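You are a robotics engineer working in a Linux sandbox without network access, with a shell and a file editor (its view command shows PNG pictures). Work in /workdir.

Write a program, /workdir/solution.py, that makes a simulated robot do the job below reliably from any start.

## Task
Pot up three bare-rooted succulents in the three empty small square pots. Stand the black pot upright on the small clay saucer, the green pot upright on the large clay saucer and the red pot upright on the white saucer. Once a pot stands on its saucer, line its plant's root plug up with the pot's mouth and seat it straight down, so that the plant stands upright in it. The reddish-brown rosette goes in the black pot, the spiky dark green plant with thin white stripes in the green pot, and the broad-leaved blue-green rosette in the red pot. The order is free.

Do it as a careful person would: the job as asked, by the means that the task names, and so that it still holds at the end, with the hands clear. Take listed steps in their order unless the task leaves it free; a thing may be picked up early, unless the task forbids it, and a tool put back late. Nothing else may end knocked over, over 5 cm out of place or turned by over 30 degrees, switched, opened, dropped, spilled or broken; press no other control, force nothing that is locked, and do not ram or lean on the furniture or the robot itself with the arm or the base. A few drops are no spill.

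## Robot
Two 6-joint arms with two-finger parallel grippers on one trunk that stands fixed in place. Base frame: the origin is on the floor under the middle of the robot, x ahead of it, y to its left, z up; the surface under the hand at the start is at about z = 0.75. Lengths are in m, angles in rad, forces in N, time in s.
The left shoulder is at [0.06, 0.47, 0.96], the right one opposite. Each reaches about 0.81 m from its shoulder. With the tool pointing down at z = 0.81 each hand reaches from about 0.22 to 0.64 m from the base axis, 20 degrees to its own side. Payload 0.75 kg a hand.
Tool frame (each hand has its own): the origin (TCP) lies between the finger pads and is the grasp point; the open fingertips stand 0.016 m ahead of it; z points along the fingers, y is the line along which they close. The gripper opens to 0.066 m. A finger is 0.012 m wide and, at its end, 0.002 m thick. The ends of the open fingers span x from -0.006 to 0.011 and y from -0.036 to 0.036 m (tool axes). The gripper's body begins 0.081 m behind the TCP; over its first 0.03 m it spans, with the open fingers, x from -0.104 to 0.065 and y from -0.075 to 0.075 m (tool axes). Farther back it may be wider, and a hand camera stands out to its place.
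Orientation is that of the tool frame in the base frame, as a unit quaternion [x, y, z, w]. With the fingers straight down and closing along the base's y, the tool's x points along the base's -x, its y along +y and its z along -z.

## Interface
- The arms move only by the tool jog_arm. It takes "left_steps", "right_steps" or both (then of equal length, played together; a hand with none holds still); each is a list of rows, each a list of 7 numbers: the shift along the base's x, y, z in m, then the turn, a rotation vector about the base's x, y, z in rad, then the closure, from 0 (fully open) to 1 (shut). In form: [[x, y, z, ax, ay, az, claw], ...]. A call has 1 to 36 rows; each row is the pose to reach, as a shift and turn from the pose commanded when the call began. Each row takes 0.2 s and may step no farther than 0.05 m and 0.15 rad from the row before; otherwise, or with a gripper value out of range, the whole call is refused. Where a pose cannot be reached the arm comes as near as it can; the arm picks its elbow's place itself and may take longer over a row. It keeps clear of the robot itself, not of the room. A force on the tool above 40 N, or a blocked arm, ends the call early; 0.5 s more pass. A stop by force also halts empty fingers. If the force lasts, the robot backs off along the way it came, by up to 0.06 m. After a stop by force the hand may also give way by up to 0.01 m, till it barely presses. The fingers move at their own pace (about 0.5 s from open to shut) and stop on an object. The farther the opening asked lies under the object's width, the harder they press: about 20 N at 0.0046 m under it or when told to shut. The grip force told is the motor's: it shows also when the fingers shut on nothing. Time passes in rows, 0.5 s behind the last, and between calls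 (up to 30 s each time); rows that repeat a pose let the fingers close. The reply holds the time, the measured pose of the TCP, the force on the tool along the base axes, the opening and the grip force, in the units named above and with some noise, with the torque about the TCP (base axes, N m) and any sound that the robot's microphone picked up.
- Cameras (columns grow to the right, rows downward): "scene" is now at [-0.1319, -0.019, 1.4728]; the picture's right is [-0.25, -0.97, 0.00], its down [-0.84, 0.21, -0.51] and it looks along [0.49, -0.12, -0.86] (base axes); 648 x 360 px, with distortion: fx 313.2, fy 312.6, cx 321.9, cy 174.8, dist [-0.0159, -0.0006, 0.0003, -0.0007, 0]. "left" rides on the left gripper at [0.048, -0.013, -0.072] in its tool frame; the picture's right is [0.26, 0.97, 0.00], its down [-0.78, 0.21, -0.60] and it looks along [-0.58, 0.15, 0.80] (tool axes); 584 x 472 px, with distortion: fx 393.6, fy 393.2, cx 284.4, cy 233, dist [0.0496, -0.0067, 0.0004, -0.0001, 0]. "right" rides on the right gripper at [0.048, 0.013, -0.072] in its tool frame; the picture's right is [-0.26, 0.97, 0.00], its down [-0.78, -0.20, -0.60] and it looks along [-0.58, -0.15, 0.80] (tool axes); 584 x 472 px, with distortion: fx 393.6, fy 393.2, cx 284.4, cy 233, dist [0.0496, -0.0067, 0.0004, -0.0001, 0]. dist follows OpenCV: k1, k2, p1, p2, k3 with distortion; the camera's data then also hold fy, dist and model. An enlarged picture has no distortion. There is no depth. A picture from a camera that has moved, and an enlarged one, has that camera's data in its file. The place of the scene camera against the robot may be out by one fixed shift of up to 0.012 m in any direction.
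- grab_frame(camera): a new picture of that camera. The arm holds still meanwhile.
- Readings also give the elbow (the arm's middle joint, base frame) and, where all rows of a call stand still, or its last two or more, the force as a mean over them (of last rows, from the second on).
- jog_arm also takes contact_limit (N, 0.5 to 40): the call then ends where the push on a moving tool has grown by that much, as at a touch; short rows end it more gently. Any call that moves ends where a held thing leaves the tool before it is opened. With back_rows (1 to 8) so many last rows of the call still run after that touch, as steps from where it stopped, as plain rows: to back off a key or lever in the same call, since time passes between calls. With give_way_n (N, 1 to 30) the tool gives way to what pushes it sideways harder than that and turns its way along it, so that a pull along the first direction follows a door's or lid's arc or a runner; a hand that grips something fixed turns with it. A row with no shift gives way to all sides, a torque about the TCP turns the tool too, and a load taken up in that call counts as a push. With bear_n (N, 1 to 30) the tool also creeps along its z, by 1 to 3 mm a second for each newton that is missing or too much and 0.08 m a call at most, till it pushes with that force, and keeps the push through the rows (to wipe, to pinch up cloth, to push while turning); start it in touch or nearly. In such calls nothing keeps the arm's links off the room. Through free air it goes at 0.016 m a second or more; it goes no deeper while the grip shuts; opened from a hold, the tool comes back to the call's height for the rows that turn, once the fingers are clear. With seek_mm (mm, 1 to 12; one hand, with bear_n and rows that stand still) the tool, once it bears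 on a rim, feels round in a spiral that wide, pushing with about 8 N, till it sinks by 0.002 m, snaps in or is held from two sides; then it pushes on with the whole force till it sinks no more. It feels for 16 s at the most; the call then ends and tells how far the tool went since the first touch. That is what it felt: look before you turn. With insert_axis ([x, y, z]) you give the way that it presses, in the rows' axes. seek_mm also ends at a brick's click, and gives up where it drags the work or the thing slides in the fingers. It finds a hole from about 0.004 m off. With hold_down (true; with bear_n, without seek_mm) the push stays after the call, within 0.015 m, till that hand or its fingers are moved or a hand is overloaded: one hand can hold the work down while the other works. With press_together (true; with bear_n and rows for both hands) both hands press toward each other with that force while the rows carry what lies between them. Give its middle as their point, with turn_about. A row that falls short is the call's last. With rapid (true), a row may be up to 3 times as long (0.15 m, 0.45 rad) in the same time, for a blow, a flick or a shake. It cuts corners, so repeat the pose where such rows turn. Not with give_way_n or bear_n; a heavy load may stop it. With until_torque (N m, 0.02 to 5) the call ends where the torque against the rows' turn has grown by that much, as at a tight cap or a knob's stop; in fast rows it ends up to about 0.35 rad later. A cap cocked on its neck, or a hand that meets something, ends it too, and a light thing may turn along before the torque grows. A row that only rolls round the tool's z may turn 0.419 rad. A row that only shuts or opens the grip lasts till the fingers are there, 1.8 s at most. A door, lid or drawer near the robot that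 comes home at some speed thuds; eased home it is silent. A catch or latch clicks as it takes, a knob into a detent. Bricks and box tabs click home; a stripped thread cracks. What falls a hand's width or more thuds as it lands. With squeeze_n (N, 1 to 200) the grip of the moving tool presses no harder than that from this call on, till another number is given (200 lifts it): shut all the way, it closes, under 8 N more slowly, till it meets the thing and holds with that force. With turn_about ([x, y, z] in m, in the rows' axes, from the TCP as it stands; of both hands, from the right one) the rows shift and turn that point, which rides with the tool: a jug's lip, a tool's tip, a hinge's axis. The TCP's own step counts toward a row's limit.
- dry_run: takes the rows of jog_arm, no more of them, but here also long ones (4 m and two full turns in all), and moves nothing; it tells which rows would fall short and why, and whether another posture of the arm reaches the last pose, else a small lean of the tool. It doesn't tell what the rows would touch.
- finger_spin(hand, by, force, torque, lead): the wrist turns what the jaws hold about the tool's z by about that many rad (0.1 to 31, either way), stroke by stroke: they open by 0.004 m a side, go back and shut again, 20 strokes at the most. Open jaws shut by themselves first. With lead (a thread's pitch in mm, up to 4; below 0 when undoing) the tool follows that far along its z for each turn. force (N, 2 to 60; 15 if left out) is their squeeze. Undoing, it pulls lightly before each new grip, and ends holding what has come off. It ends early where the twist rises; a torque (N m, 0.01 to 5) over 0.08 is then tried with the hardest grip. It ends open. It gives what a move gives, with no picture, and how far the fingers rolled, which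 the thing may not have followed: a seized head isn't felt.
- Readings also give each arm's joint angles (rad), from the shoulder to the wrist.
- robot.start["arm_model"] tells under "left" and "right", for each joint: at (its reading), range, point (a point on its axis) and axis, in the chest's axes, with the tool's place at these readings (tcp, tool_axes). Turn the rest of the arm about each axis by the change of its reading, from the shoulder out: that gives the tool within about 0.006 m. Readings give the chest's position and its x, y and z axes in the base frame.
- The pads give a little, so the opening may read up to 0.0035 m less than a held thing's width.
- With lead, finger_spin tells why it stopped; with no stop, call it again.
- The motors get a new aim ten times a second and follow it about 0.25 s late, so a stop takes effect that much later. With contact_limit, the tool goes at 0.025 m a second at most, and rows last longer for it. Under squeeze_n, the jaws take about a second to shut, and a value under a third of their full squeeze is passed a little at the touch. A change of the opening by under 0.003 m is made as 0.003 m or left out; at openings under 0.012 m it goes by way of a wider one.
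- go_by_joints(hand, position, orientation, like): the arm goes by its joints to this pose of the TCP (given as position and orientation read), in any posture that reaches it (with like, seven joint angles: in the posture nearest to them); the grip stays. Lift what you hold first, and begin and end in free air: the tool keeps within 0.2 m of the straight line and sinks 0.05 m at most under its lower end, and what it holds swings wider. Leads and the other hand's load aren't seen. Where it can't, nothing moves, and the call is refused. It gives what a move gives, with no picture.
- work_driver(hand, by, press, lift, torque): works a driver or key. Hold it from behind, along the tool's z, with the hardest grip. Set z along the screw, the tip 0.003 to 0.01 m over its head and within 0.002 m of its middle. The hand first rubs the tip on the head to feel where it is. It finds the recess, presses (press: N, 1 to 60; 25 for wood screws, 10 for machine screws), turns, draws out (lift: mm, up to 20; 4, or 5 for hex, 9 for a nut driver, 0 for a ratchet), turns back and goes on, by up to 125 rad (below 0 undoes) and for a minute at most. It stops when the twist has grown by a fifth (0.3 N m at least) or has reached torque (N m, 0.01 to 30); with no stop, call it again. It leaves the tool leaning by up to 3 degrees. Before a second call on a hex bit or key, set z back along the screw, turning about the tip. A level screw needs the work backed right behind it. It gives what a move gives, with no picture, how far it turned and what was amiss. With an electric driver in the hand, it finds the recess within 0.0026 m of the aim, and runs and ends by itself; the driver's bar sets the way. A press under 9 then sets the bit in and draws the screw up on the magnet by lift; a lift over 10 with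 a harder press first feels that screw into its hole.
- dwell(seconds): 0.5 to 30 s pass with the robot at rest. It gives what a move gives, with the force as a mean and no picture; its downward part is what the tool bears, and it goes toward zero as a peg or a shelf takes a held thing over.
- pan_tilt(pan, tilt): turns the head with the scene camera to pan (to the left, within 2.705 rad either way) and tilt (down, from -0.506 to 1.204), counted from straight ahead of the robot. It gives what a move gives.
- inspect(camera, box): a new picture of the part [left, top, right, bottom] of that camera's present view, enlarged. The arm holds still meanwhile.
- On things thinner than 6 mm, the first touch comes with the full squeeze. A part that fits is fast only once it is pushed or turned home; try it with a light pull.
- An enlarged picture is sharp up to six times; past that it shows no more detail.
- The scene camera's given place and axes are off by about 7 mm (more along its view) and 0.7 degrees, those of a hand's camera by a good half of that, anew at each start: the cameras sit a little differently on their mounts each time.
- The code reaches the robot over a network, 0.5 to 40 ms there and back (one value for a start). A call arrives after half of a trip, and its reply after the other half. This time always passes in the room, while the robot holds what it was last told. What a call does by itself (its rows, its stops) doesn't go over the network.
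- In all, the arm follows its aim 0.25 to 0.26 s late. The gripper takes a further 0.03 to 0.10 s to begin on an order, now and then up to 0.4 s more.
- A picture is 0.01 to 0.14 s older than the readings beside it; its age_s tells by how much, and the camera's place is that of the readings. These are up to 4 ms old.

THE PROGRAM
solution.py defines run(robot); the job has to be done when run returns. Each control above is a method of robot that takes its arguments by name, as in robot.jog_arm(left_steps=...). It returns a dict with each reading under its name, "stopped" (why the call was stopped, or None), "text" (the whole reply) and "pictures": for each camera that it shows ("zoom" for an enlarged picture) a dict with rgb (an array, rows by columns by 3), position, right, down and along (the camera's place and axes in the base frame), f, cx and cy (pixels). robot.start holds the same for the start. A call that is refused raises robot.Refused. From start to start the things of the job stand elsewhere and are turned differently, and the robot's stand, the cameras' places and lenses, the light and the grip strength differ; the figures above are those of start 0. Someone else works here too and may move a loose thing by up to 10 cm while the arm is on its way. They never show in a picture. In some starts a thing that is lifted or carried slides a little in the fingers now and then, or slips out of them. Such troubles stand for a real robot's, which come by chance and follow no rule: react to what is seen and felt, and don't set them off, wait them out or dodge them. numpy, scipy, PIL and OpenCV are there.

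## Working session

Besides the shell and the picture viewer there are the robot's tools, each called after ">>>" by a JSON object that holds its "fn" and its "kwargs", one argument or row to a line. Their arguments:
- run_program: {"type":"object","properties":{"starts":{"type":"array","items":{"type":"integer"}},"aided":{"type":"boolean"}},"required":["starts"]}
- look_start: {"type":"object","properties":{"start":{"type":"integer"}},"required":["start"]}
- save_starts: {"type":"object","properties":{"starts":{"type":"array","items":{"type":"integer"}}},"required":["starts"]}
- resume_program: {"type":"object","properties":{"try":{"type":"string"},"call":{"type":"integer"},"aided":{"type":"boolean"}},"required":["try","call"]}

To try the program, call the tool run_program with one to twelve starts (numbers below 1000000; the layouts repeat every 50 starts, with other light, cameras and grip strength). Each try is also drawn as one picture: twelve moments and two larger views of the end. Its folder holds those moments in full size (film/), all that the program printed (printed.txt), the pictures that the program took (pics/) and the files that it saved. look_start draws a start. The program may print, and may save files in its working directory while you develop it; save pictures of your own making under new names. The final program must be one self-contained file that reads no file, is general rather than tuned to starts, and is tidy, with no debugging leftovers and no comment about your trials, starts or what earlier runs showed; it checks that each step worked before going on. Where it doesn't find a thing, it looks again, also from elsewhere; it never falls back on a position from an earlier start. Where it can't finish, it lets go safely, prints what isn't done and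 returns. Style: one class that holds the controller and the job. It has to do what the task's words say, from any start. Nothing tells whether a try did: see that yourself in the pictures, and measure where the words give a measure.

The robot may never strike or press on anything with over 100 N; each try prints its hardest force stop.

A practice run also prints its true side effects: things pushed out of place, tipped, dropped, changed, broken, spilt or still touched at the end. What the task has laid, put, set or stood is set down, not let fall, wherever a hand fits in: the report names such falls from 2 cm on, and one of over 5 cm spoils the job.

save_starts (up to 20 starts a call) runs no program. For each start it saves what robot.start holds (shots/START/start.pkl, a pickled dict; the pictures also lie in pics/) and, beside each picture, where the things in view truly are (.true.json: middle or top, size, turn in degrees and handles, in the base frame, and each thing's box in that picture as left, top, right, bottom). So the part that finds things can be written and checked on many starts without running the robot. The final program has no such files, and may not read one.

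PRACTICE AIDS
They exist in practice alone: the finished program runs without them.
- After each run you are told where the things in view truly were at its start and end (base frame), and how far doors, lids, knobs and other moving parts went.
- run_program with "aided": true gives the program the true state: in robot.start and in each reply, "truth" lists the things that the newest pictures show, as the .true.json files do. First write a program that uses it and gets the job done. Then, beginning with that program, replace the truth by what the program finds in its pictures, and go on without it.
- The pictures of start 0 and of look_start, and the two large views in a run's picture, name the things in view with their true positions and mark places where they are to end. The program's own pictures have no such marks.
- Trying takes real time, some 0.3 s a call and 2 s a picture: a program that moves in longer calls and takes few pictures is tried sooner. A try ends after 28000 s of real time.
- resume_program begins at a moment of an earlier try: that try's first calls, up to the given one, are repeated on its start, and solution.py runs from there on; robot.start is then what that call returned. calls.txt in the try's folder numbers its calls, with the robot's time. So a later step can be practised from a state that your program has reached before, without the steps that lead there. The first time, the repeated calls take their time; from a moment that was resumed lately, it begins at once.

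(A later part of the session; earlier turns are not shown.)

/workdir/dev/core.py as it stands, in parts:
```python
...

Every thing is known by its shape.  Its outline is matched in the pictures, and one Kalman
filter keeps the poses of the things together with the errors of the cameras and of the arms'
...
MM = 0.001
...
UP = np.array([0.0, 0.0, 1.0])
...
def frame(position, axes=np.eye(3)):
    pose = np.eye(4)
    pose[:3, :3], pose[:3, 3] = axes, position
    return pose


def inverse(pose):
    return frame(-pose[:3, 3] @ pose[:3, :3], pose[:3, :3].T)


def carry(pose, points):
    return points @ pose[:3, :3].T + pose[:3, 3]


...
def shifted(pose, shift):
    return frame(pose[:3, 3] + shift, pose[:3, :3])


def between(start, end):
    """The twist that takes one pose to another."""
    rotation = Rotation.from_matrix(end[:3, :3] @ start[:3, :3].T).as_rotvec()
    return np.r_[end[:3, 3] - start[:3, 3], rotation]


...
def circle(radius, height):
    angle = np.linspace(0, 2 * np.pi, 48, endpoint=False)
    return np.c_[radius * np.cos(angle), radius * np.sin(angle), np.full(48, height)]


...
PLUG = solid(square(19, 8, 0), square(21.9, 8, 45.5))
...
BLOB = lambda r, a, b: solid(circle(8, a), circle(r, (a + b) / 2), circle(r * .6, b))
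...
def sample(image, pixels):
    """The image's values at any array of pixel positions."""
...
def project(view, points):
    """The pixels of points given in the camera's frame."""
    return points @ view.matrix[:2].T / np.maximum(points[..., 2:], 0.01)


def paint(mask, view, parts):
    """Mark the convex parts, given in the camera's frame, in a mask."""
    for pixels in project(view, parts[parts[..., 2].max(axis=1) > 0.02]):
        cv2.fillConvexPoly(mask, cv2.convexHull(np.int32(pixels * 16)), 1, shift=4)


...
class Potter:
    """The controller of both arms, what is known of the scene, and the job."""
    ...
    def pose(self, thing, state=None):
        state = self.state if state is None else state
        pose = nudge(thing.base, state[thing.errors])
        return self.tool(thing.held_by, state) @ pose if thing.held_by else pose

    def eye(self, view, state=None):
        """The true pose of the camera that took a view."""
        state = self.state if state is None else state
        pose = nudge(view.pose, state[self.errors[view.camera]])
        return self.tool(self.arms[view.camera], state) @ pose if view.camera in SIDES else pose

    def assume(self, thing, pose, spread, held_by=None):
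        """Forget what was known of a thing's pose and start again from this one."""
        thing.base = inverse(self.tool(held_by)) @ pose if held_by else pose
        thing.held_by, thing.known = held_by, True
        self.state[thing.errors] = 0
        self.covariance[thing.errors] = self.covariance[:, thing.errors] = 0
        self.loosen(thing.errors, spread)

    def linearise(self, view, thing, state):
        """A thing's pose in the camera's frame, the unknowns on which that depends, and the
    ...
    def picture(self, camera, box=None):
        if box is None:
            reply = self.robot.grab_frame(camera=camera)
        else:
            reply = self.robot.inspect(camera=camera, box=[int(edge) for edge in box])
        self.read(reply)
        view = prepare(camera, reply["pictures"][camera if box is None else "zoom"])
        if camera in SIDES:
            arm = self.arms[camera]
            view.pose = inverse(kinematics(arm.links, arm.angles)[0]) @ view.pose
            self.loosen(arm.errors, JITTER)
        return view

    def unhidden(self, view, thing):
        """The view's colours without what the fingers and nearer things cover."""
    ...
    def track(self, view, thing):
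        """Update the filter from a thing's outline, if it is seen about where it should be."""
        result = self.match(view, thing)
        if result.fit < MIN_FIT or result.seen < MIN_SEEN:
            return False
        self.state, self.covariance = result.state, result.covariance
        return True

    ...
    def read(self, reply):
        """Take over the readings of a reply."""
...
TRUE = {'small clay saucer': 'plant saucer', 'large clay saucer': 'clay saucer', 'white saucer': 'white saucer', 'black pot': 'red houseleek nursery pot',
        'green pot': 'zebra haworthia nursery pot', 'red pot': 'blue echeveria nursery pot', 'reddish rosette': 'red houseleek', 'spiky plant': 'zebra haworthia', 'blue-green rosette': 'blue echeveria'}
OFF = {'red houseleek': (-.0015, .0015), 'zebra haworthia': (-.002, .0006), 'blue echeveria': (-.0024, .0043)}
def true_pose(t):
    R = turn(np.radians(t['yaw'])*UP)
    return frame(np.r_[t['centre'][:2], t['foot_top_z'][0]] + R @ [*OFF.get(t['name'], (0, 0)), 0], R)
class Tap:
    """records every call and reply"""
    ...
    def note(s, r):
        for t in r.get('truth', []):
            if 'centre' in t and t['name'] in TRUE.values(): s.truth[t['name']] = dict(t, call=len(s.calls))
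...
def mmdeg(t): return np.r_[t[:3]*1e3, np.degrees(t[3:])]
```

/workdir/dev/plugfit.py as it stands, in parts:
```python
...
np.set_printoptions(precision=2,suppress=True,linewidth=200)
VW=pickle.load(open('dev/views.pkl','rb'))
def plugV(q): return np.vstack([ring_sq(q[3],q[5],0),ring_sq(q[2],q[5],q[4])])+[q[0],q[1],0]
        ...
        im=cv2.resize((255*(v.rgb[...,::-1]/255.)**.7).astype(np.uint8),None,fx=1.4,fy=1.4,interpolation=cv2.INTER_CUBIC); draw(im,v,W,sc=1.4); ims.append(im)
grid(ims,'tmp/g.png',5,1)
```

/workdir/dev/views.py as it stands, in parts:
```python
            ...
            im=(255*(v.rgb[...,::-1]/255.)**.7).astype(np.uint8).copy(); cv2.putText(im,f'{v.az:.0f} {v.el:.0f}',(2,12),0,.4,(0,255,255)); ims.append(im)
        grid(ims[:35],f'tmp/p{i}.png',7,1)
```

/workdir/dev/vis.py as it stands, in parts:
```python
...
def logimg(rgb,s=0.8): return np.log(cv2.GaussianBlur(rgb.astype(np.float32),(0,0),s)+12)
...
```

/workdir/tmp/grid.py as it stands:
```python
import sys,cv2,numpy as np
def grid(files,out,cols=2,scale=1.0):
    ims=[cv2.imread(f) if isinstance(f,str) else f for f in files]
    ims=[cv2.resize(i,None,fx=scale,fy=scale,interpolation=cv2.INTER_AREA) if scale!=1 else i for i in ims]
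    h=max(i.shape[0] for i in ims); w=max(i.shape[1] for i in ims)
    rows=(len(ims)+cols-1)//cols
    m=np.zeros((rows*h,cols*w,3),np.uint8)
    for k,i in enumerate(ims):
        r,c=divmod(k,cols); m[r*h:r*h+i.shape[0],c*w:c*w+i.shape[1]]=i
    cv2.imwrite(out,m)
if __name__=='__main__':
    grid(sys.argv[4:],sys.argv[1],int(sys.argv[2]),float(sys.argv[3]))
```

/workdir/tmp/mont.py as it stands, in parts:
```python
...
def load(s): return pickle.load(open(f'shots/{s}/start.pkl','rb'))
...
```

>>> {"fn": "run_program", "kwargs": {
  "starts": [1,5,9],
  "aided": true
}}

```text
start 1: the program ran to its end; ended at 481 s after 220 calls; force stops 0; side effects: none; picture: runs/012_start1/film.png
truly, at the start (base frame, m): red houseleek nursery pot middle [0.435, 0.073, 0.779], turned 113.0 degrees; pot saucer top [0.491, 0.184, 0.758], turned -14.0 degrees; zebra haworthia nursery pot middle [0.347, -0.112, 0.779], turned -100.0 degrees; clay saucer top [0.51, -0.05, 0.758], turned -90.0 degrees; blue echeveria nursery pot middle [0.417, -0.448, 0.779], turned -150.0 degrees; saucer top [0.521, -0.243, 0.754], turned 94.0 degrees; red houseleek middle [0.5, 0.337, 0.793], turned 133.0 degrees; pot spare top [0.435, 0.073, 0.753], turned 113.0 degrees; zebra haworthia middle [0.352, 0.04, 0.803], turned -104.0 degrees; pot spare top [0.347, -0.112, 0.753], turned -100.0 degrees; blue echeveria middle [0.354, -0.256, 0.797], turned 18.0 degrees; pot red top [0.417, -0.448, 0.753], turned -150.0 degrees; plant saucer middle [0.491, 0.184, 0.76], turned -14.0 degrees; clay saucer middle [0.51, -0.05, 0.764], turned -90.0 degrees; white saucer middle [0.521, -0.243, 0.761], turned 94.0 degrees; metal scoop middle [0.645, 0.25, 0.771], turned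 82.0 degrees
truly, at the end (base frame, m): red houseleek nursery pot middle [0.435, 0.073, 0.779], turned 113.0 degrees; pot saucer top [0.491, 0.184, 0.758], turned -14.0 degrees; zebra haworthia nursery pot middle [0.347, -0.112, 0.779], turned -100.0 degrees; clay saucer top [0.51, -0.05, 0.758], turned -90.0 degrees; blue echeveria nursery pot middle [0.417, -0.448, 0.779], turned -150.0 degrees; saucer top [0.521, -0.243, 0.754], turned 94.0 degrees; red houseleek middle [0.5, 0.337, 0.793], turned 133.0 degrees; pot spare top [0.435, 0.073, 0.753], turned 113.0 degrees; zebra haworthia middle [0.352, 0.04, 0.803], turned -104.0 degrees; pot spare top [0.347, -0.112, 0.753], turned -100.0 degrees; blue echeveria middle [0.354, -0.256, 0.797], turned 18.0 degrees; pot red top [0.417, -0.448, 0.753], turned -150.0 degrees; white saucer middle [0.521, -0.243, 0.761], turned 94.0 degrees; plant saucer middle [0.491, 0.184, 0.76], turned -14.0 degrees; watering jug middle [0.685, 0.535, 0.822], turned 110.0 degrees
truly, parts that move: plant mister trigger turns from 0 (shut) to 20 (open) degrees: -0 at the start, -0 to -0 on the way, -0 at the end
aucer', 'white saucer', 'green pot'] [-0.3 -0.2  0.2  0.6  0.7  0.4] [-6.3  2.   3.3 -0.3 -0.1  0.1]
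right spiky plant -70 0.55 [-0.9 -1.3 -9.4] 2 [ 0.1 -0.3  0.3  0.8  0.6  1. ] [-6.2  1.5  3. ]
right spiky plant -50 0.8 [-0.2 -2.4 -0.3] 2 [ 0.1 -0.3  0.3  0.5  1.   0.7] [-6.4  1.6  3. ]
right spiky plant -30 0.55 [-2.4 -2.5 -0.1] 3 [-0.1 -0.4  0.3  0.6  0.8  0.9] [-6.2  1.4  3. ]
right spiky plant -10 0.55 [-0.6 -3.2 -0.6] 1 [-0.1 -0.5  0.5  0.6  0.8  1.3] [-6.3  1.4  3. ]
right spiky plant 10 0.8 [ 0.8 -1.7 -1.7] 2 [-0.1 -0.5  0.6  0.5  0.3  1.2] [-6.3  1.4  2.9]
right spiky plant 30 0.55 [-1.6 -3.3 -0.5] 3 [-0.5 -0.9  1.4  0.6 -0.3  0.5] [-6.2  1.6  3.1]
right spiky plant 50 0.55 [-1.1 -3.5 -2.7] 3 [-0.5 -1.   1.5  0.6 -0.2  0.6] [-6.2  1.6  3.1]
['large clay saucer', 'white saucer', 'green pot'] [-0.3 -0.5  0.8  0.6  0.3  0.4] [-6.1  1.7  3.1 -0.3 -0.1  0. ]
right blue-green rosette -150 0.8 [-1.9 -1.4 -8.5] 0 [-0.3 -0.5  0.8  0.6  0.3  0.4] [-6.1  1.7  3.1]
right blue-green rosette -130 0.55 [-0.4 -1.9  1.3] 1 [-0.4 -0.5  0.8  0.9 -0.2  0.1] [-6.2  1.8  3. ]
right blue-green rosette -110 0.8 [-0.7 -1.   0.6] 1 [-0.3 -0.3  0.5  1.2  0.1 -0.4] [-6.1  1.8  3. ]
right blue-green rosette -90 0.55 [-0.8 -0.6  2.1] 1 [-0.2 -0.3  0.3  1.5  0.3 -0.4] [-6.1  1.8  3. ]
right blue-green rosette -70 0.55 [ 0.7 -1.9  3.2] 1 [-0.1 -0.6 -0.   1.8  0.9 -0.2] [-6.1  1.8  3. ]
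right blue-green rosette -50 0.8 [-1.4 -0.5  1. ] 2 [-0.2  0.2 -0.3  1.   1.2  0.2] [-6.1  1.8  3.1]
right blue-green rosette -30 0.55 [-2.3 -1.   1.3] 1 [-0.3 -0.1 -0.3  1.2  1.4  0.2] [-6.1  1.8  3.1]
right blue-green rosette -10 0.55 [-1.5 -1.3  1.1] 2 [-0.3  0.1 -0.4  1.1  1.5  0.5] [-6.1  1.8  3.1]
right blue-green rosette 10 0.8 [-0.1 -0.8 -0.3] 2 [-0.6 -0.3 -0.   0.8  1.3  0.1] [-6.1  1.7  3.1]
right blue-green rosette 30 0.55 [-1.1  0.4  2.2] 4 [-0.9 -0.4  0.4  0.8  0.6 -0.2] [-6.1  1.8  3.1]
right blue-green rosette 50 0.55 [-0.6  0.1 -0.2] 1 [-1.   0.2  0.8  0.2  0.8  0.4] [-6.1  1.7  3.1]
right blue-green rosette 70 0.8 [-0.1 -0.2  1. ] 4 [-0.9 -0.5  0.5  0.8  0.1 -0.2] [-6.1  1.7  3. ]
right blue-green rosette 90 0.55 [-0.8 -1.1  0.1] 3 [-1.1 -0.5  0.2  0.7  0.3 -0.2] [-6.1  1.7  3.1]
right blue-green rosette 110 0.55 [-0.8  0.3  0.7] 2 [-1.1 -0.6  0.2  0.6  0.2 -0.1] [-6.1  1.6  3.1]
right blue-green rosette 130 0.8 [-2.5 -0.  -0.4] 0 [-1.1 -0.6  0.2  0.6  0.2 -0.1] [-6.1  1.6  3.1]
right blue-green rosette 150 0.55 [-1.4 -1.8 -1.9] 1 [-1.  -0.2  0.1  1.5 -0.3 -0.7] [-6.1  1.7  3.1]

start 5: the program ran to its end; ended at 437 s after 204 calls; force stops 0; side effects: none; picture: runs/012_start5/film.png
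truly, at the start (base frame, m): red houseleek nursery pot middle [0.248, 0.324, 0.779], turned 62.0 degrees; pot saucer top [0.401, 0.34, 0.758], turned 113.0 degrees; zebra haworthia nursery pot middle [0.273, -0.031, 0.779], turned 88.0 degrees; clay saucer top [0.45, 0.05, 0.758], turned -12.0 degrees; blue echeveria nursery pot middle [0.342, -0.373, 0.779], turned -7.0 degrees; saucer top [0.444, -0.19, 0.754], turned -14.0 degrees; red houseleek middle [0.265, 0.421, 0.793], turned 163.0 degrees; pot spare top [0.248, 0.324, 0.753], turned 62.0 degrees; zebra haworthia middle [0.294, 0.106, 0.803], turned -62.0 degrees; pot spare top [0.273, -0.031, 0.753], turned 88.0 degrees; blue echeveria middle [0.272, -0.14, 0.797], turned 6.0 degrees; pot red top [0.342, -0.373, 0.753], turned -7.0 degrees; clay saucer middle [0.45, 0.05, 0.764], turned -12.0 degrees; plant saucer middle [0.401, 0.34, 0.76], turned 113.0 degrees; metal scoop middle [0.545, 0.3, 0.771], turned 82.0 degrees; white saucer middle [0.444, -0.19, 0.761], turned -14.0 degrees
truly, at the end (base frame, m): red houseleek nursery pot middle [0.248, 0.324, 0.779], turned 62.0 degrees; pot saucer top [0.401, 0.34, 0.758], turned 113.0 degrees; zebra haworthia nursery pot middle [0.273, -0.031, 0.779], turned 88.0 degrees; clay saucer top [0.45, 0.05, 0.758], turned -12.0 degrees; blue echeveria nursery pot middle [0.342, -0.373, 0.779], turned -7.0 degrees; saucer top [0.444, -0.19, 0.754], turned -14.0 degrees; red houseleek middle [0.265, 0.421, 0.793], turned 163.0 degrees; pot spare top [0.248, 0.324, 0.753], turned 62.0 degrees; zebra haworthia middle [0.294, 0.106, 0.803], turned -62.0 degrees; pot spare top [0.273, -0.031, 0.753], turned 88.0 degrees; blue echeveria middle [0.272, -0.14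, 0.797], turned 6.0 degrees; pot red top [0.342, -0.373, 0.753], turned -7.0 degrees; plant saucer middle [0.401, 0.34, 0.76], turned 113.0 degrees; watering jug middle [0.585, 0.585, 0.822], turned 110.0 degrees; metal scoop middle [0.545, 0.3, 0.771], turned 82.0 degrees; white saucer middle [0.444, -0.19, 0.761], turned -14.0 degrees
   0.2 -1.8  0.9  4. ] [-0.1  3.1 -1.4]
left spiky plant 30 0.55 [-1.7  1.7  1.4] 2 [ 0.6  0.2  0.2 -1.5  0.7  3.9] [-0.1  3.1 -1.3]
left spiky plant 50 0.55 [ 0.7 -1.2  1.5] 0 [ 0.6  0.2  0.2 -1.6  0.7  3.9] [-0.1  3.1 -1.3]
left spiky plant 70 0.8 [ 0.2 -1.   1.5] 2 [ 0.8  0.2  0.  -1.3  0.5  3.8] [-0.1  3.1 -1.3]
left spiky plant 90 0.55 [-1.3  0.2  3.1] 2 [ 1.   0.3 -0.1 -1.2  0.4  3.7] [-0.1  3.1 -1.3]
['white saucer'] [ 1.4 -0.1  0.2 -5.  -0.4 -0.4] [-2.2  2.7 -3.3  0.  -0.1  0. ]
right spiky plant -50 0.55 [-2.5 -3.5 -7.5] 1 [ 2.2  0.1  0.3 -5.2 -0.3  2.4] [-2.2  2.5 -3.3]
right spiky plant -10 0.55 [ 0.  -2.4  0.8] 2 [ 2.1  0.3  0.2 -5.8 -0.4  3. ] [-2.3  2.5 -3.3]
right spiky plant 10 0.55 [ 1.3 -2.8  0.5] 3 [ 1.9  0.4  0.2 -5.7 -0.6  2.8] [-2.1  2.6 -3.3]
['large clay saucer', 'white saucer'] [ 2.1  0.2  0.1 -5.3 -0.4  2.6] [-2.1  2.6 -3.4 -0.1 -0.2  0.2]
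right blue-green rosette -150 0.8 [-0.6  1.4 -6.9] 2 [ 2.1  1.  -1.1 -5.7 -0.9  3.1] [-1.8  2.5 -3.3]
right blue-green rosette -130 0.8 [-2.  -3.8  0.3] 1 [ 2.1  1.1 -1.2 -5.4 -0.6  2.9] [-1.9  2.6 -3.2]
right blue-green rosette -110 0.8 [-1.7 -1.4  3.1] 3 [ 2.2  1.3 -1.2 -5.2 -0.3  2.6] [-1.9  2.7 -3.1]
right blue-green rosette -90 0.55 [-0.5 -3.1 13. ] 2 [ 2.1  1.5 -1.1 -5.1 -0.2  2.5] [-1.9  2.7 -3.1]
right blue-green rosette -70 0.55 [ 1.8 -1.4  3.1] 2 [ 2.2  1.2 -1.  -4.8  0.1  2.2] [-2.   2.6 -3.1]
right blue-green rosette -50 0.8 [-1.3 -0.2  0.6] 1 [ 2.2  0.7 -0.9 -4.8  0.4  2.6] [-2.   2.6 -3.2]
right blue-green rosette -30 0.55 [-0.6 -1.3 16.5] 2 [ 2.2  0.7 -0.7 -4.9  0.4  2.4] [-2.   2.6 -3.2]
right blue-green rosette -10 0.55 [-0.1 -1.8  1.5] 2 [ 2.2  0.8 -0.4 -5.7 -0.1  2.8] [-2.   2.8 -3.1]
right blue-green rosette 10 0.8 [ 0.9 -0.   3.2] 3 [ 2.2  0.7 -0.2 -5.9 -0.3  3. ] [-2.   2.8 -3.1]
right blue-green rosette 30 0.55 [-2.4 -1.1  1.4] 2 [ 2.1  0.5  0.  -6.2 -0.6  3.1] [-2.   2.9 -3.1]
right blue-green rosette 50 0.55 [ 0.1 -0.4  0.9] 1 [ 2.1  0.9  0.4 -6.4 -0.3  3.4] [-2.   2.8 -3.1]
right blue-green rosette 70 0.8 [ 0.  -0.3  1.6] 2 [ 2.2  0.2 -0.  -6.7 -0.4  3.7] [-2.   2.7 -3.1]
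right blue-green rosette 90 0.55 [-0.3 -0.1  2.7] 2 [ 2.   0.  -0.2 -6.9 -0.5  3.5] [-2.   2.7 -3.1]
right blue-green rosette 110 0.55 [-1.8 -0.7  2.6] 1 [ 2.   0.  -0.2 -6.9 -0.8  3.5] [-2.   2.7 -3.1]
right blue-green rosette 130 0.8 [-2.2 -1.1  1.6] 1 [ 1.9  0.1 -0.3 -6.6 -0.7  3.6] [-2.   2.7 -3.1]
right blue-green rosette 150 0.8 [-0.7  1.2  3.4] 1 [ 1.9  0.5 -0.5 -6.2 -0.9  3.5] [-2.   2.7 -3.1]

start 9: the program ran to its end; ended at 506 s after 232 calls; force stops 0; side effects: none; picture: runs/012_start9/film.png
truly, at the start (base frame, m): red houseleek nursery pot middle [0.342, 0.169, 0.779], turned -69.0 degrees; pot saucer top [0.451, 0.248, 0.758], turned 172.0 degrees; zebra haworthia nursery pot middle [0.323, -0.097, 0.779], turned 167.0 degrees; clay saucer top [0.486, -0.033, 0.758], turned -159.0 degrees; blue echeveria nursery pot middle [0.306, -0.37, 0.779], turned -58.0 degrees; saucer top [0.509, -0.337, 0.754], turned -150.0 degrees; red houseleek middle [0.313, 0.297, 0.793], turned -102.0 degrees; pot spare top [0.342, 0.169, 0.753], turned -69.0 degrees; zebra haworthia middle [0.31, -0.012, 0.803], turned -104.0 degrees; pot spare top [0.323, -0.097, 0.753], turned 167.0 degrees; blue echeveria middle [0.311, -0.226, 0.797], turned 74.0 degrees; pot red top [0.306, -0.37, 0.753], turned -58.0 degrees; clay saucer middle [0.486, -0.033, 0.764], turned -159.0 degrees; plant saucer middle [0.451, 0.248, 0.76], turned 172.0 degrees; white saucer middle [0.509, -0.337, 0.761], turned -150.0 degrees
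truly, at the end (base frame, m): red houseleek nursery pot middle [0.342, 0.169, 0.779], turned -69.0 degrees; pot saucer top [0.451, 0.248, 0.758], turned 172.0 degrees; zebra haworthia nursery pot middle [0.323, -0.097, 0.779], turned 167.0 degrees; clay saucer top [0.486, -0.033, 0.758], turned -159.0 degrees; blue echeveria nursery pot middle [0.306, -0.37, 0.779], turned -58.0 degrees; saucer top [0.509, -0.337, 0.754], turned -150.0 degrees; red houseleek middle [0.313, 0.297, 0.793], turned -102.0 degrees; pot spare top [0.342, 0.169, 0.753], turned -69.0 degrees; zebra haworthia middle [0.31, -0.012, 0.803], turned -104.0 degrees; pot spare top [0.323, -0.097, 0.753], turned 167.0 degrees; blue echeveria middle [0.311, -0.226, 0.797], turned 74.0 degrees; pot red top [0.306, -0.37, 0.753], turned -58.0 degrees; white saucer middle [0.509, -0.337, 0.761], turned -150.0 degrees; plant saucer middle [0.451, 0.248, 0.76], turned 172.0 degrees; watering jug middle [0.635, 0.535, 0.822], turned 110.0 degrees; metal scoop middle [0.595, 0.25, 0.771], turned 82.0 degrees
 0.4  1.2 -3.3]
right spiky plant -50 0.8 [-1.1 -2.4 -0. ] 2 [ 0.3 -0.3 -0.1  0.2  0.8  3.1] [ 0.4  1.2 -3.3]
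right spiky plant -30 0.55 [-1.  -2.4  1.4] 3 [ 0.3 -0.2  0.  -0.   0.9  3.1] [ 0.4  1.1 -3.5]
right spiky plant -10 0.8 [-0.5 -2.4 -1.4] 3 [ 0.4  1.  -0.2 -1.3  0.7  3.2] [ 0.1  0.6 -3.8]
right spiky plant 10 0.8 [ 0.1 -1.8  1.8] 3 [ 1.1  0.6 -1.  -2.7  2.   4.8] [-0.3 -0.2 -4.3]
right spiky plant 30 0.8 [ 0.9 -2.   1.2] 3 [ 0.9  0.6 -1.  -2.7  1.9  5. ] [-0.3 -0.2 -4.4]
right spiky plant 50 0.8 [ 0.4 -1.2  0.1] 1 [ 0.8  0.  -1.3 -2.2  1.2  4.7] [-0.3 -0.1 -4.4]
right spiky plant 70 0.8 [-0.  -1.4  0.9] 3 [ 0.7  0.4 -0.9 -2.2  1.4  4.3] [-0.3 -0.  -4.4]
right spiky plant 90 0.55 [-0.2 -2.7  2.4] 2 [ 0.5  0.3 -1.  -2.   1.1  4.5] [-0.3 -0.  -4.4]
['large clay saucer', 'white saucer', 'green pot'] [ 0.3 -0.6  0.8 -0.7  0.1  3.7] [-0.3 -0.4 -4.4 -0.9  0.4 -0.6]
right blue-green rosette -150 0.8 [-2.3 -1.4 -8.3] 1 [ 0.5 -0.8  0.4 -0.5 -0.2  4. ] [-0.3 -0.5 -4.4]
right blue-green rosette -130 0.55 [-0.4 -1.7  0.1] 1 [ 0.5 -0.8  0.4 -0.7  0.   3.9] [-0.2 -0.5 -4.5]
right blue-green rosette -110 0.8 [-0.2 -1.2  3.3] 2 [ 0.7 -0.4  0.1  0.2  0.7  3.1] [-0.2 -0.5 -4.5]
right blue-green rosette -90 0.55 [-1.1 -2.   1.9] 2 [ 0.4  0.1 -0.6  0.4  1.3  3.1] [-0.1 -0.4 -4.5]
right blue-green rosette -70 0.55 [ 0.1 -1.4  1.6] 2 [ 0.4  0.5 -1.   0.4  1.5  3.3] [-0.1 -0.4 -4.5]
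right blue-green rosette -50 0.8 [ 0.  -1.6  0.8] 1 [ 0.4  0.1 -1.   0.2  2.   3.7] [-0.1 -0.3 -4.5]
right blue-green rosette -30 0.55 [-1.6 -1.   1.3] 3 [ 0.5 -0.2 -0.7  0.1  1.9  3.8] [-0.1 -0.2 -4.4]
right blue-green rosette -10 0.55 [ 0.6 -0.1  0.4] 3 [ 0.4 -0.4 -0.  -0.2  1.2  4. ] [-0.1 -0.  -4.4]
right blue-green rosette 10 0.8 [ 0.4 -1.9  1.5] 3 [ 0.2 -0.4  0.2 -0.6  0.6  3.8] [-0.1 -0.  -4.4]
right blue-green rosette 30 0.8 [0.2 0.2 1.2] 2 [ 0.1  0.1 -0.  -0.6  0.2  3.7] [-0.1 -0.1 -4.4]
right blue-green rosette 50 0.55 [-1.  -1.1 -0.2] 2 [ 0.1  0.4  0.3 -0.7  0.5  4.4] [-0.1 -0.1 -4.4]
right blue-green rosette 70 0.8 [-0.1  0.2  0.6] 1 [ 0.3 -0.3  0.  -0.7  0.6  4.7] [-0.1 -0.2 -4.5]
right blue-green rosette 90 0.55 [-0.1 -2.   0.6] 2 [ 0.1 -0.3  0.1 -0.5  0.4  4.5] [-0.1 -0.2 -4.5]
right blue-green rosette 110 0.55 [-3.   0.3  0.4] 1 [ 0.  -0.3 -0.  -0.5  0.6  4.7] [-0.1 -0.2 -4.5]
right blue-green rosette 130 0.8 [-1.7 -1.   1.3] 1 [ 0.1 -0.4 -0.1 -0.5  0.4  4.6] [-0.1 -0.2 -4.5]
right blue-green rosette 150 0.55 [-1.4 -1.8 -0.4] 1 [ 0.  -0.4 -0.2 -0.5  0.4  4.5] [-0.1 -0.2 -4.5]
```

```bash
cd /workdir; cat > dev/crops.py <<'E'
import sys,glob; sys.path[:0]=['dev','tmp']
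from core import *
from grid import grid
def unpack(q):
    q=dict(q)
    if q.get('pictures'): q['pictures']={k:dict(p,rgb=cv2.imdecode(p['rgb'],1)) for k,p in q['pictures'].items()}
    return q
class Fake:
    def __init__(s,start): s.start=start
N=240; HALF=.066
def crop(view,eye,pose):
    """virtual camera looking at the plant; gives view with pose = plant->camera"""
    c=carry(pose,np.array([0,0,.054])); d=c-eye[:3,3]; z=d/np.linalg.norm(d); x=np.cross(z,UP); x/=np.linalg.norm(x); V=frame(eye[:3,3],np.c_[x,np.cross(z,x),z])
    f=N/2/(HALF/np.linalg.norm(d)); K=np.array([[f,0,N/2-.5],[0,f,N/2-.5],[0,0,1]]); g=np.stack(np.meshgrid(np.arange(N),np.arange(N)),-1)
    rays=np.dstack([g,np.ones((N,N))])@np.linalg.inv(K).T@(eye[:3,:3].T@V[:3,:3]).T
    return K,inverse(V)@pose,project(view,rays)
if __name__=='__main__':
    out={}
    for run in sorted(glob.glob('runs/012_*')):
        start,calls=pickle.load(open(run+'/tap.pkl','rb')); f=Fake(start); p=Potter(f); tap=Tap.__new__(Tap); tap.truth={}; tap.calls=[]; tap.note(start); init=False
        for i,(name,kw,q) in enumerate(calls):
            tap.note(q)
            if name!='grab_frame': p.read(q); continue
            q=unpack(q); f.grab_frame=lambda camera:q; v=p.picture(kw['camera'])
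            for t in p.things:
                T=true_pose(tap.truth[TRUE[t.name]])
                if not t.known or np.abs(between(T,t.base)).max()>1e-4:
                    if t.known: print(run,i,'moved',t.name,mmdeg(between(t.base,T)))
                    p.assume(t,T,[.0004,.0004,.0002,.001,.001,.006])
            if kw['camera']=='scene': continue
            p.track(v,p.arms[kw['camera']].fingers); n=sum(p.track(v,t) for t in sorted(p.things,key=lambda t:t.period or 0) if (t.period or 0)<6)
            if 'tag' not in kw: continue
            t=[t for t in p.things if t.name==kw['tag']][0]; K,T,uv=crop(v,p.eye(v),p.pose(t)); pose,idx,tw=p.linearise(v,t,p.state); sd=np.sqrt(np.diag(tw@p.covariance[np.ix_(idx,idx)]@tw.T))
            out.setdefault(t.name,[]).append(SimpleNamespace(matrix=K,T=T,colour=sample(p.unhidden(v,t),uv),src=(run,i),sd=np.linalg.norm(sd[:2]),hand=True))
    import vis; VW=pickle.load(open('dev/views.pkl','rb'))
    for n,V in VW.items():
        name=[k for k,v in TRUE.items() if v==n][0]
        for v in V:
            w=SimpleNamespace(matrix=np.array([[v.f[0],0,v.c[0]],[0,v.f[1],v.c[1]],[0,0,1]])); col=vis.logimg(v.rgb); col[v.ok==0]=np.nan
            K,T,uv=crop(w,frame(v.p,v.R),frame([*OFF[n],0])); out[name].append(SimpleNamespace(matrix=K,T=T,colour=sample(col,uv),src=v.src,sd=v.sd,hand=v.src[2]!='scene'))
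    pickle.dump(out,open('dev/crops.pkl','wb'))
    for i,(n,V) in enumerate(out.items()):
        for v in V: e=inverse(v.T)[:3,3]-[0,0,.054]; v.az=np.degrees(np.arctan2(e[1],e[0])); v.el=np.degrees(np.arcsin(e[2]/np.linalg.norm(e)))
        V=sorted([v for v in V if v.el<42],key=lambda v:v.az); print(n,len(out[n]),len(V)); ims=[]
        for v in V[::max(1,len(V)//7)][:7]:
            im=(255*((np.exp(np.nan_to_num(v.colour[...,::-1],nan=4))-12).clip(0,255)/255)**.7).astype(np.uint8).copy(); cv2.putText(im,f'{v.az:.0f} {v.el:.0f} {v.sd*1e3:.1f}',(2,12),0,.4,(0,255,255))
            for u in project(v,carry(v.T,PLUG[0])): cv2.circle(im,tuple(np.int32(np.round(u))),1,(255,255,0),-1)
            ims.append(im)
        grid(ims,f'tmp/p{i}.png',7,1)
    grid([f'tmp/p{i}.png' for i in range(3)],'tmp/g.png',1,1)
E
time python3 dev/crops.py
```

```text
reddish rosette 65 25
spiky plant 86 30
blue-green rosette 83 27
real	1m9.901s
user	1m8.223s
sys	0m2.388s
```

View /workdir/tmp/g.png

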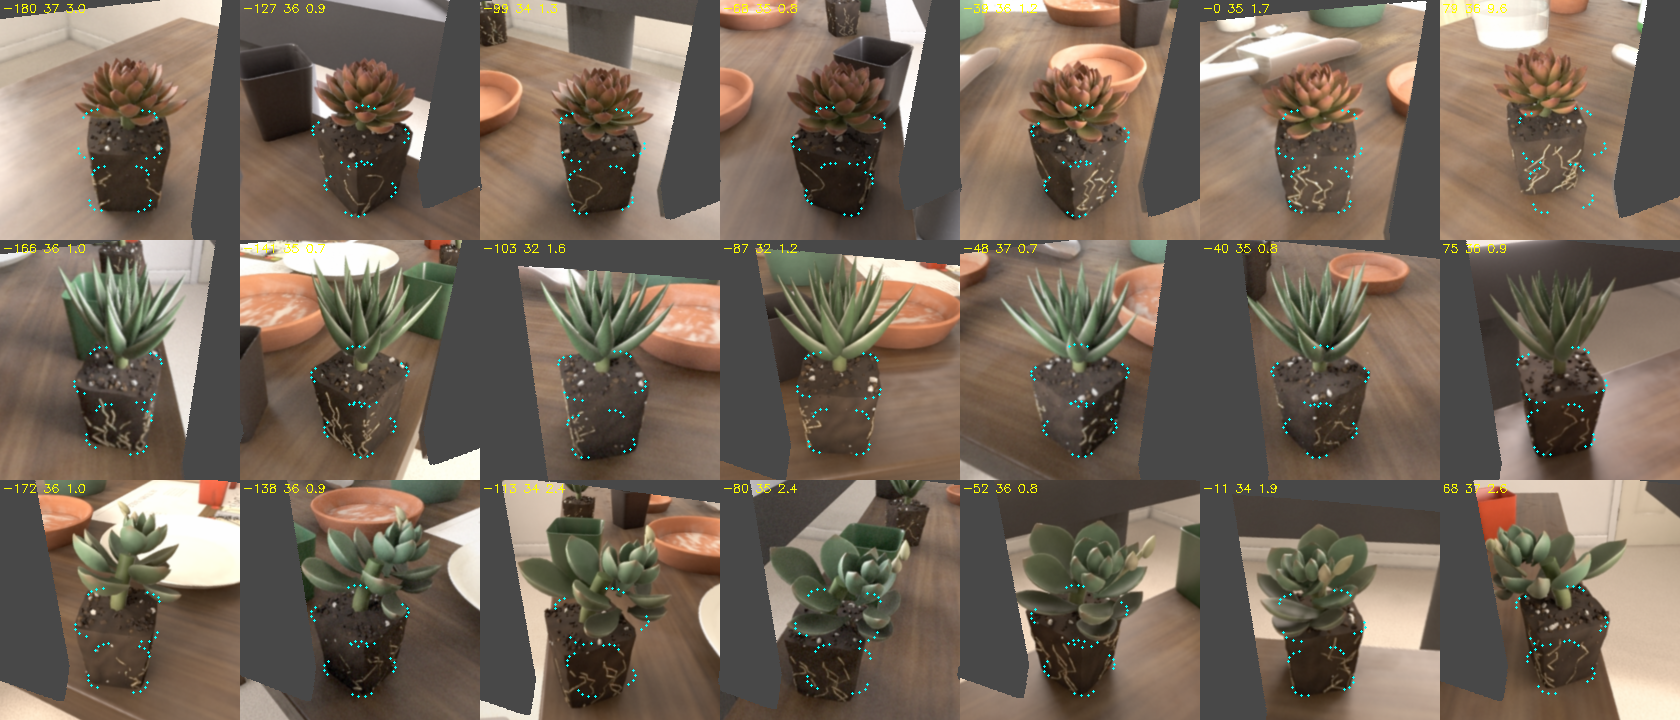

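```bash
cd /workdir; cat > dev/carve.py <<'E'
import sys,glob; sys.path[:0]=['dev','tmp']
from core import *
from grid import grid
C=pickle.load(open('dev/crops.pkl','rb'))
def show(v): return (255*((np.exp(np.nan_to_num(v.colour[...,::-1],nan=4))-12).clip(0,255)/255)**.7).astype(np.uint8).copy()
def feats(c):
    r,g,b=c[...,0],c[...,1],c[...,2]; L=(r+g+b)/3; return np.stack([r-g,g-b,L],-1)
def mask0(v,n):
    phi=v.colour@np.float32([1,-.2,-.8] if 'redd' in n else [-1,1,0])
    m=np.zeros(phi.shape,np.uint8); paint(m,v,carry(v.T,BLOB(14,62,80))); fg=np.nanmedian(phi[m>0])
    m=np.zeros(phi.shape,np.uint8); paint(m,v,carry(v.T,BLOB(45,45,106))); bg=np.nanmedian(phi[m==0])
    return np.clip((phi-bg)/(fg-bg+1e-6)*1.6-.3,0,1).astype(np.float32)
def adapt(v,sil):
    """pixel posterior from colour mixtures inside and outside the current silhouette"""
    F=feats(v.colour)*[1,1,.3]; ok=np.isfinite(F[...,0]); k=lambda n:np.ones((n,n),np.uint8)
    ins=(cv2.erode(sil,k(3))>0)&ok; out=(cv2.dilate(sil,k(41))>0)&(cv2.dilate(sil,k(7))==0)&ok
    lo=np.nanmin(F,(0,1)); I=np.int32((np.nan_to_num(F-lo))/.02).clip(0,79); H=[]
    for m in (ins,out):
        h=np.zeros((80,80,80),np.float32); np.add.at(h,tuple(I[m].T),1/max(m.sum(),1)); H.append(ndimage.gaussian_filter(h,1.1)[tuple(np.moveaxis(I,-1,0))]+1e-7)
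    return np.where(ok,H[0]/(H[0]+H[1]),np.nan).astype(np.float32)
g=np.stack(np.meshgrid(np.arange(-46,47.),np.arange(-46,47.),np.arange(47,110.),indexing='ij'),-1)*MM
def volume(V):
    s=np.zeros(g.shape[:3],np.float32); c=s.copy()
    for v in V:
        m=sample(v.mask,project(v,carry(v.T,g))); s+=np.nan_to_num(m); c+=np.isfinite(m)
    return s/np.maximum(c,1)
def silh(v,P):
    m=np.zeros((240,240),np.uint8); u=np.int32(np.round(project(v,carry(v.T,P)))).clip(0,239); m[u[:,1],u[:,0]]=1
    return cv2.morphologyEx(m,cv2.MORPH_CLOSE,np.ones((3,3),np.uint8))
def align(v,sil,r):
    a=np.nan_to_num(v.mask-.5); b=sil.astype(np.float32)[r:-r,r:-r]; s=cv2.matchTemplate(a,b,cv2.TM_CCORR); j,i=np.unravel_index(s.argmax(),s.shape)
    d=np.array([i-r,j-r]); v.T=shifted(v.T,np.r_[d*v.T[2,3]/v.matrix[0,0],0]); return np.linalg.norm(d),s.max()/b.sum()*2
if __name__=='__main__':
    ims=[]; VOL={}
    for n,V in C.items():
        for v in V: v.mask=mask0(v,n)
        use=[v for v in V if v.sd<.0015]
        for it in range(5):
            vol=volume(use); P=g[vol>(.68 if it<2 else .75)]; d=[]
            for v in V:
                sil=silh(v,P); d.append(align(v,sil,16 if it<3 else 4))
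                if it>=1: v.mask=adapt(v,silh(v,P))
            d=np.array(d); use=[v for v,q in zip(V,d) if q[1]>np.percentile(d[:,1],15)]; print(n,len(P),np.median(d,0)*[1,100],P.min(0)*1e3,P.max(0)*1e3)
        vol=volume(use); VOL[n]=vol; C[n]=use
        for ax in (2,1,0):
            im=vol.max(ax).T[::-1]; im=cv2.resize(cv2.applyColorMap(np.uint8((im.clip(.5,1)-.5)*510),cv2.COLORMAP_TURBO),None,fx=240/93,fy=240/93,interpolation=cv2.INTER_CUBIC); ims.append(im)
        for v in use[::len(use)//4][:4]:
            im=show(v); im[cv2.Canny(np.uint8(np.nan_to_num(v.mask)>.5)*255,10,20)>0]=(0,255,255); im[cv2.Canny(silh(v,g[vol>.75])*255,10,20)>0]=(255,0,0); ims.append(im)
    grid(ims,'tmp/g.png',7,1); pickle.dump((C,VOL),open('dev/carve.pkl','wb'))
E
time python3 dev/carve.py
```

```text
reddish rosette 39287 [ 2.2 53.7] [-23. -29.  47.] [26. 25. 91.]
reddish rosette 45229 [ 1.4 53.1] [-24. -28.  47.] [27. 25. 90.]
reddish rosette 51404 [ 1.  70.6] [-24. -29.  47.] [27. 26. 90.]
reddish rosette 53600 [ 1.  70.1] [-24. -29.  47.] [27. 26. 91.]
reddish rosette 55617 [ 1. 71.] [-24. -29.  47.] [27. 26. 91.]
spiky plant 55072 [ 3.6 58.8] [-28. -30.  47.] [ 32.  28. 108.]
spiky plant 61825 [ 1.4 53.1] [-28. -30.  47.] [ 32.  29. 108.]
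spiky plant 71854 [ 1.4 66.8] [-29. -31.  47.] [ 32.  30. 107.]
spiky plant 77441 [ 1.  66.5] [-29. -31.  47.] [ 33.  30. 108.]
spiky plant 81903 [ 1.  65.4] [-30. -31.  47.] [ 33.  31. 108.]
blue-green rosette 75731 [ 3.6 52. ] [-31. -31.  47.] [ 37.  24. 105.]
blue-green rosette 85235 [ 1.4 46. ] [-30. -31.  47.] [ 37.  24. 104.]
blue-green rosette 101177 [ 1.4 65.6] [-31. -31.  47.] [ 38.  25. 105.]
blue-green rosette 106364 [ 1.  65.3] [-31. -32.  47.] [ 39.  26. 104.]
blue-green rosette 109380 [ 1.  65.1] [-31. -32.  47.] [ 39.  26. 104.]
real	1m49.870s
user	2m26.408s
sys	0m10.478s
```

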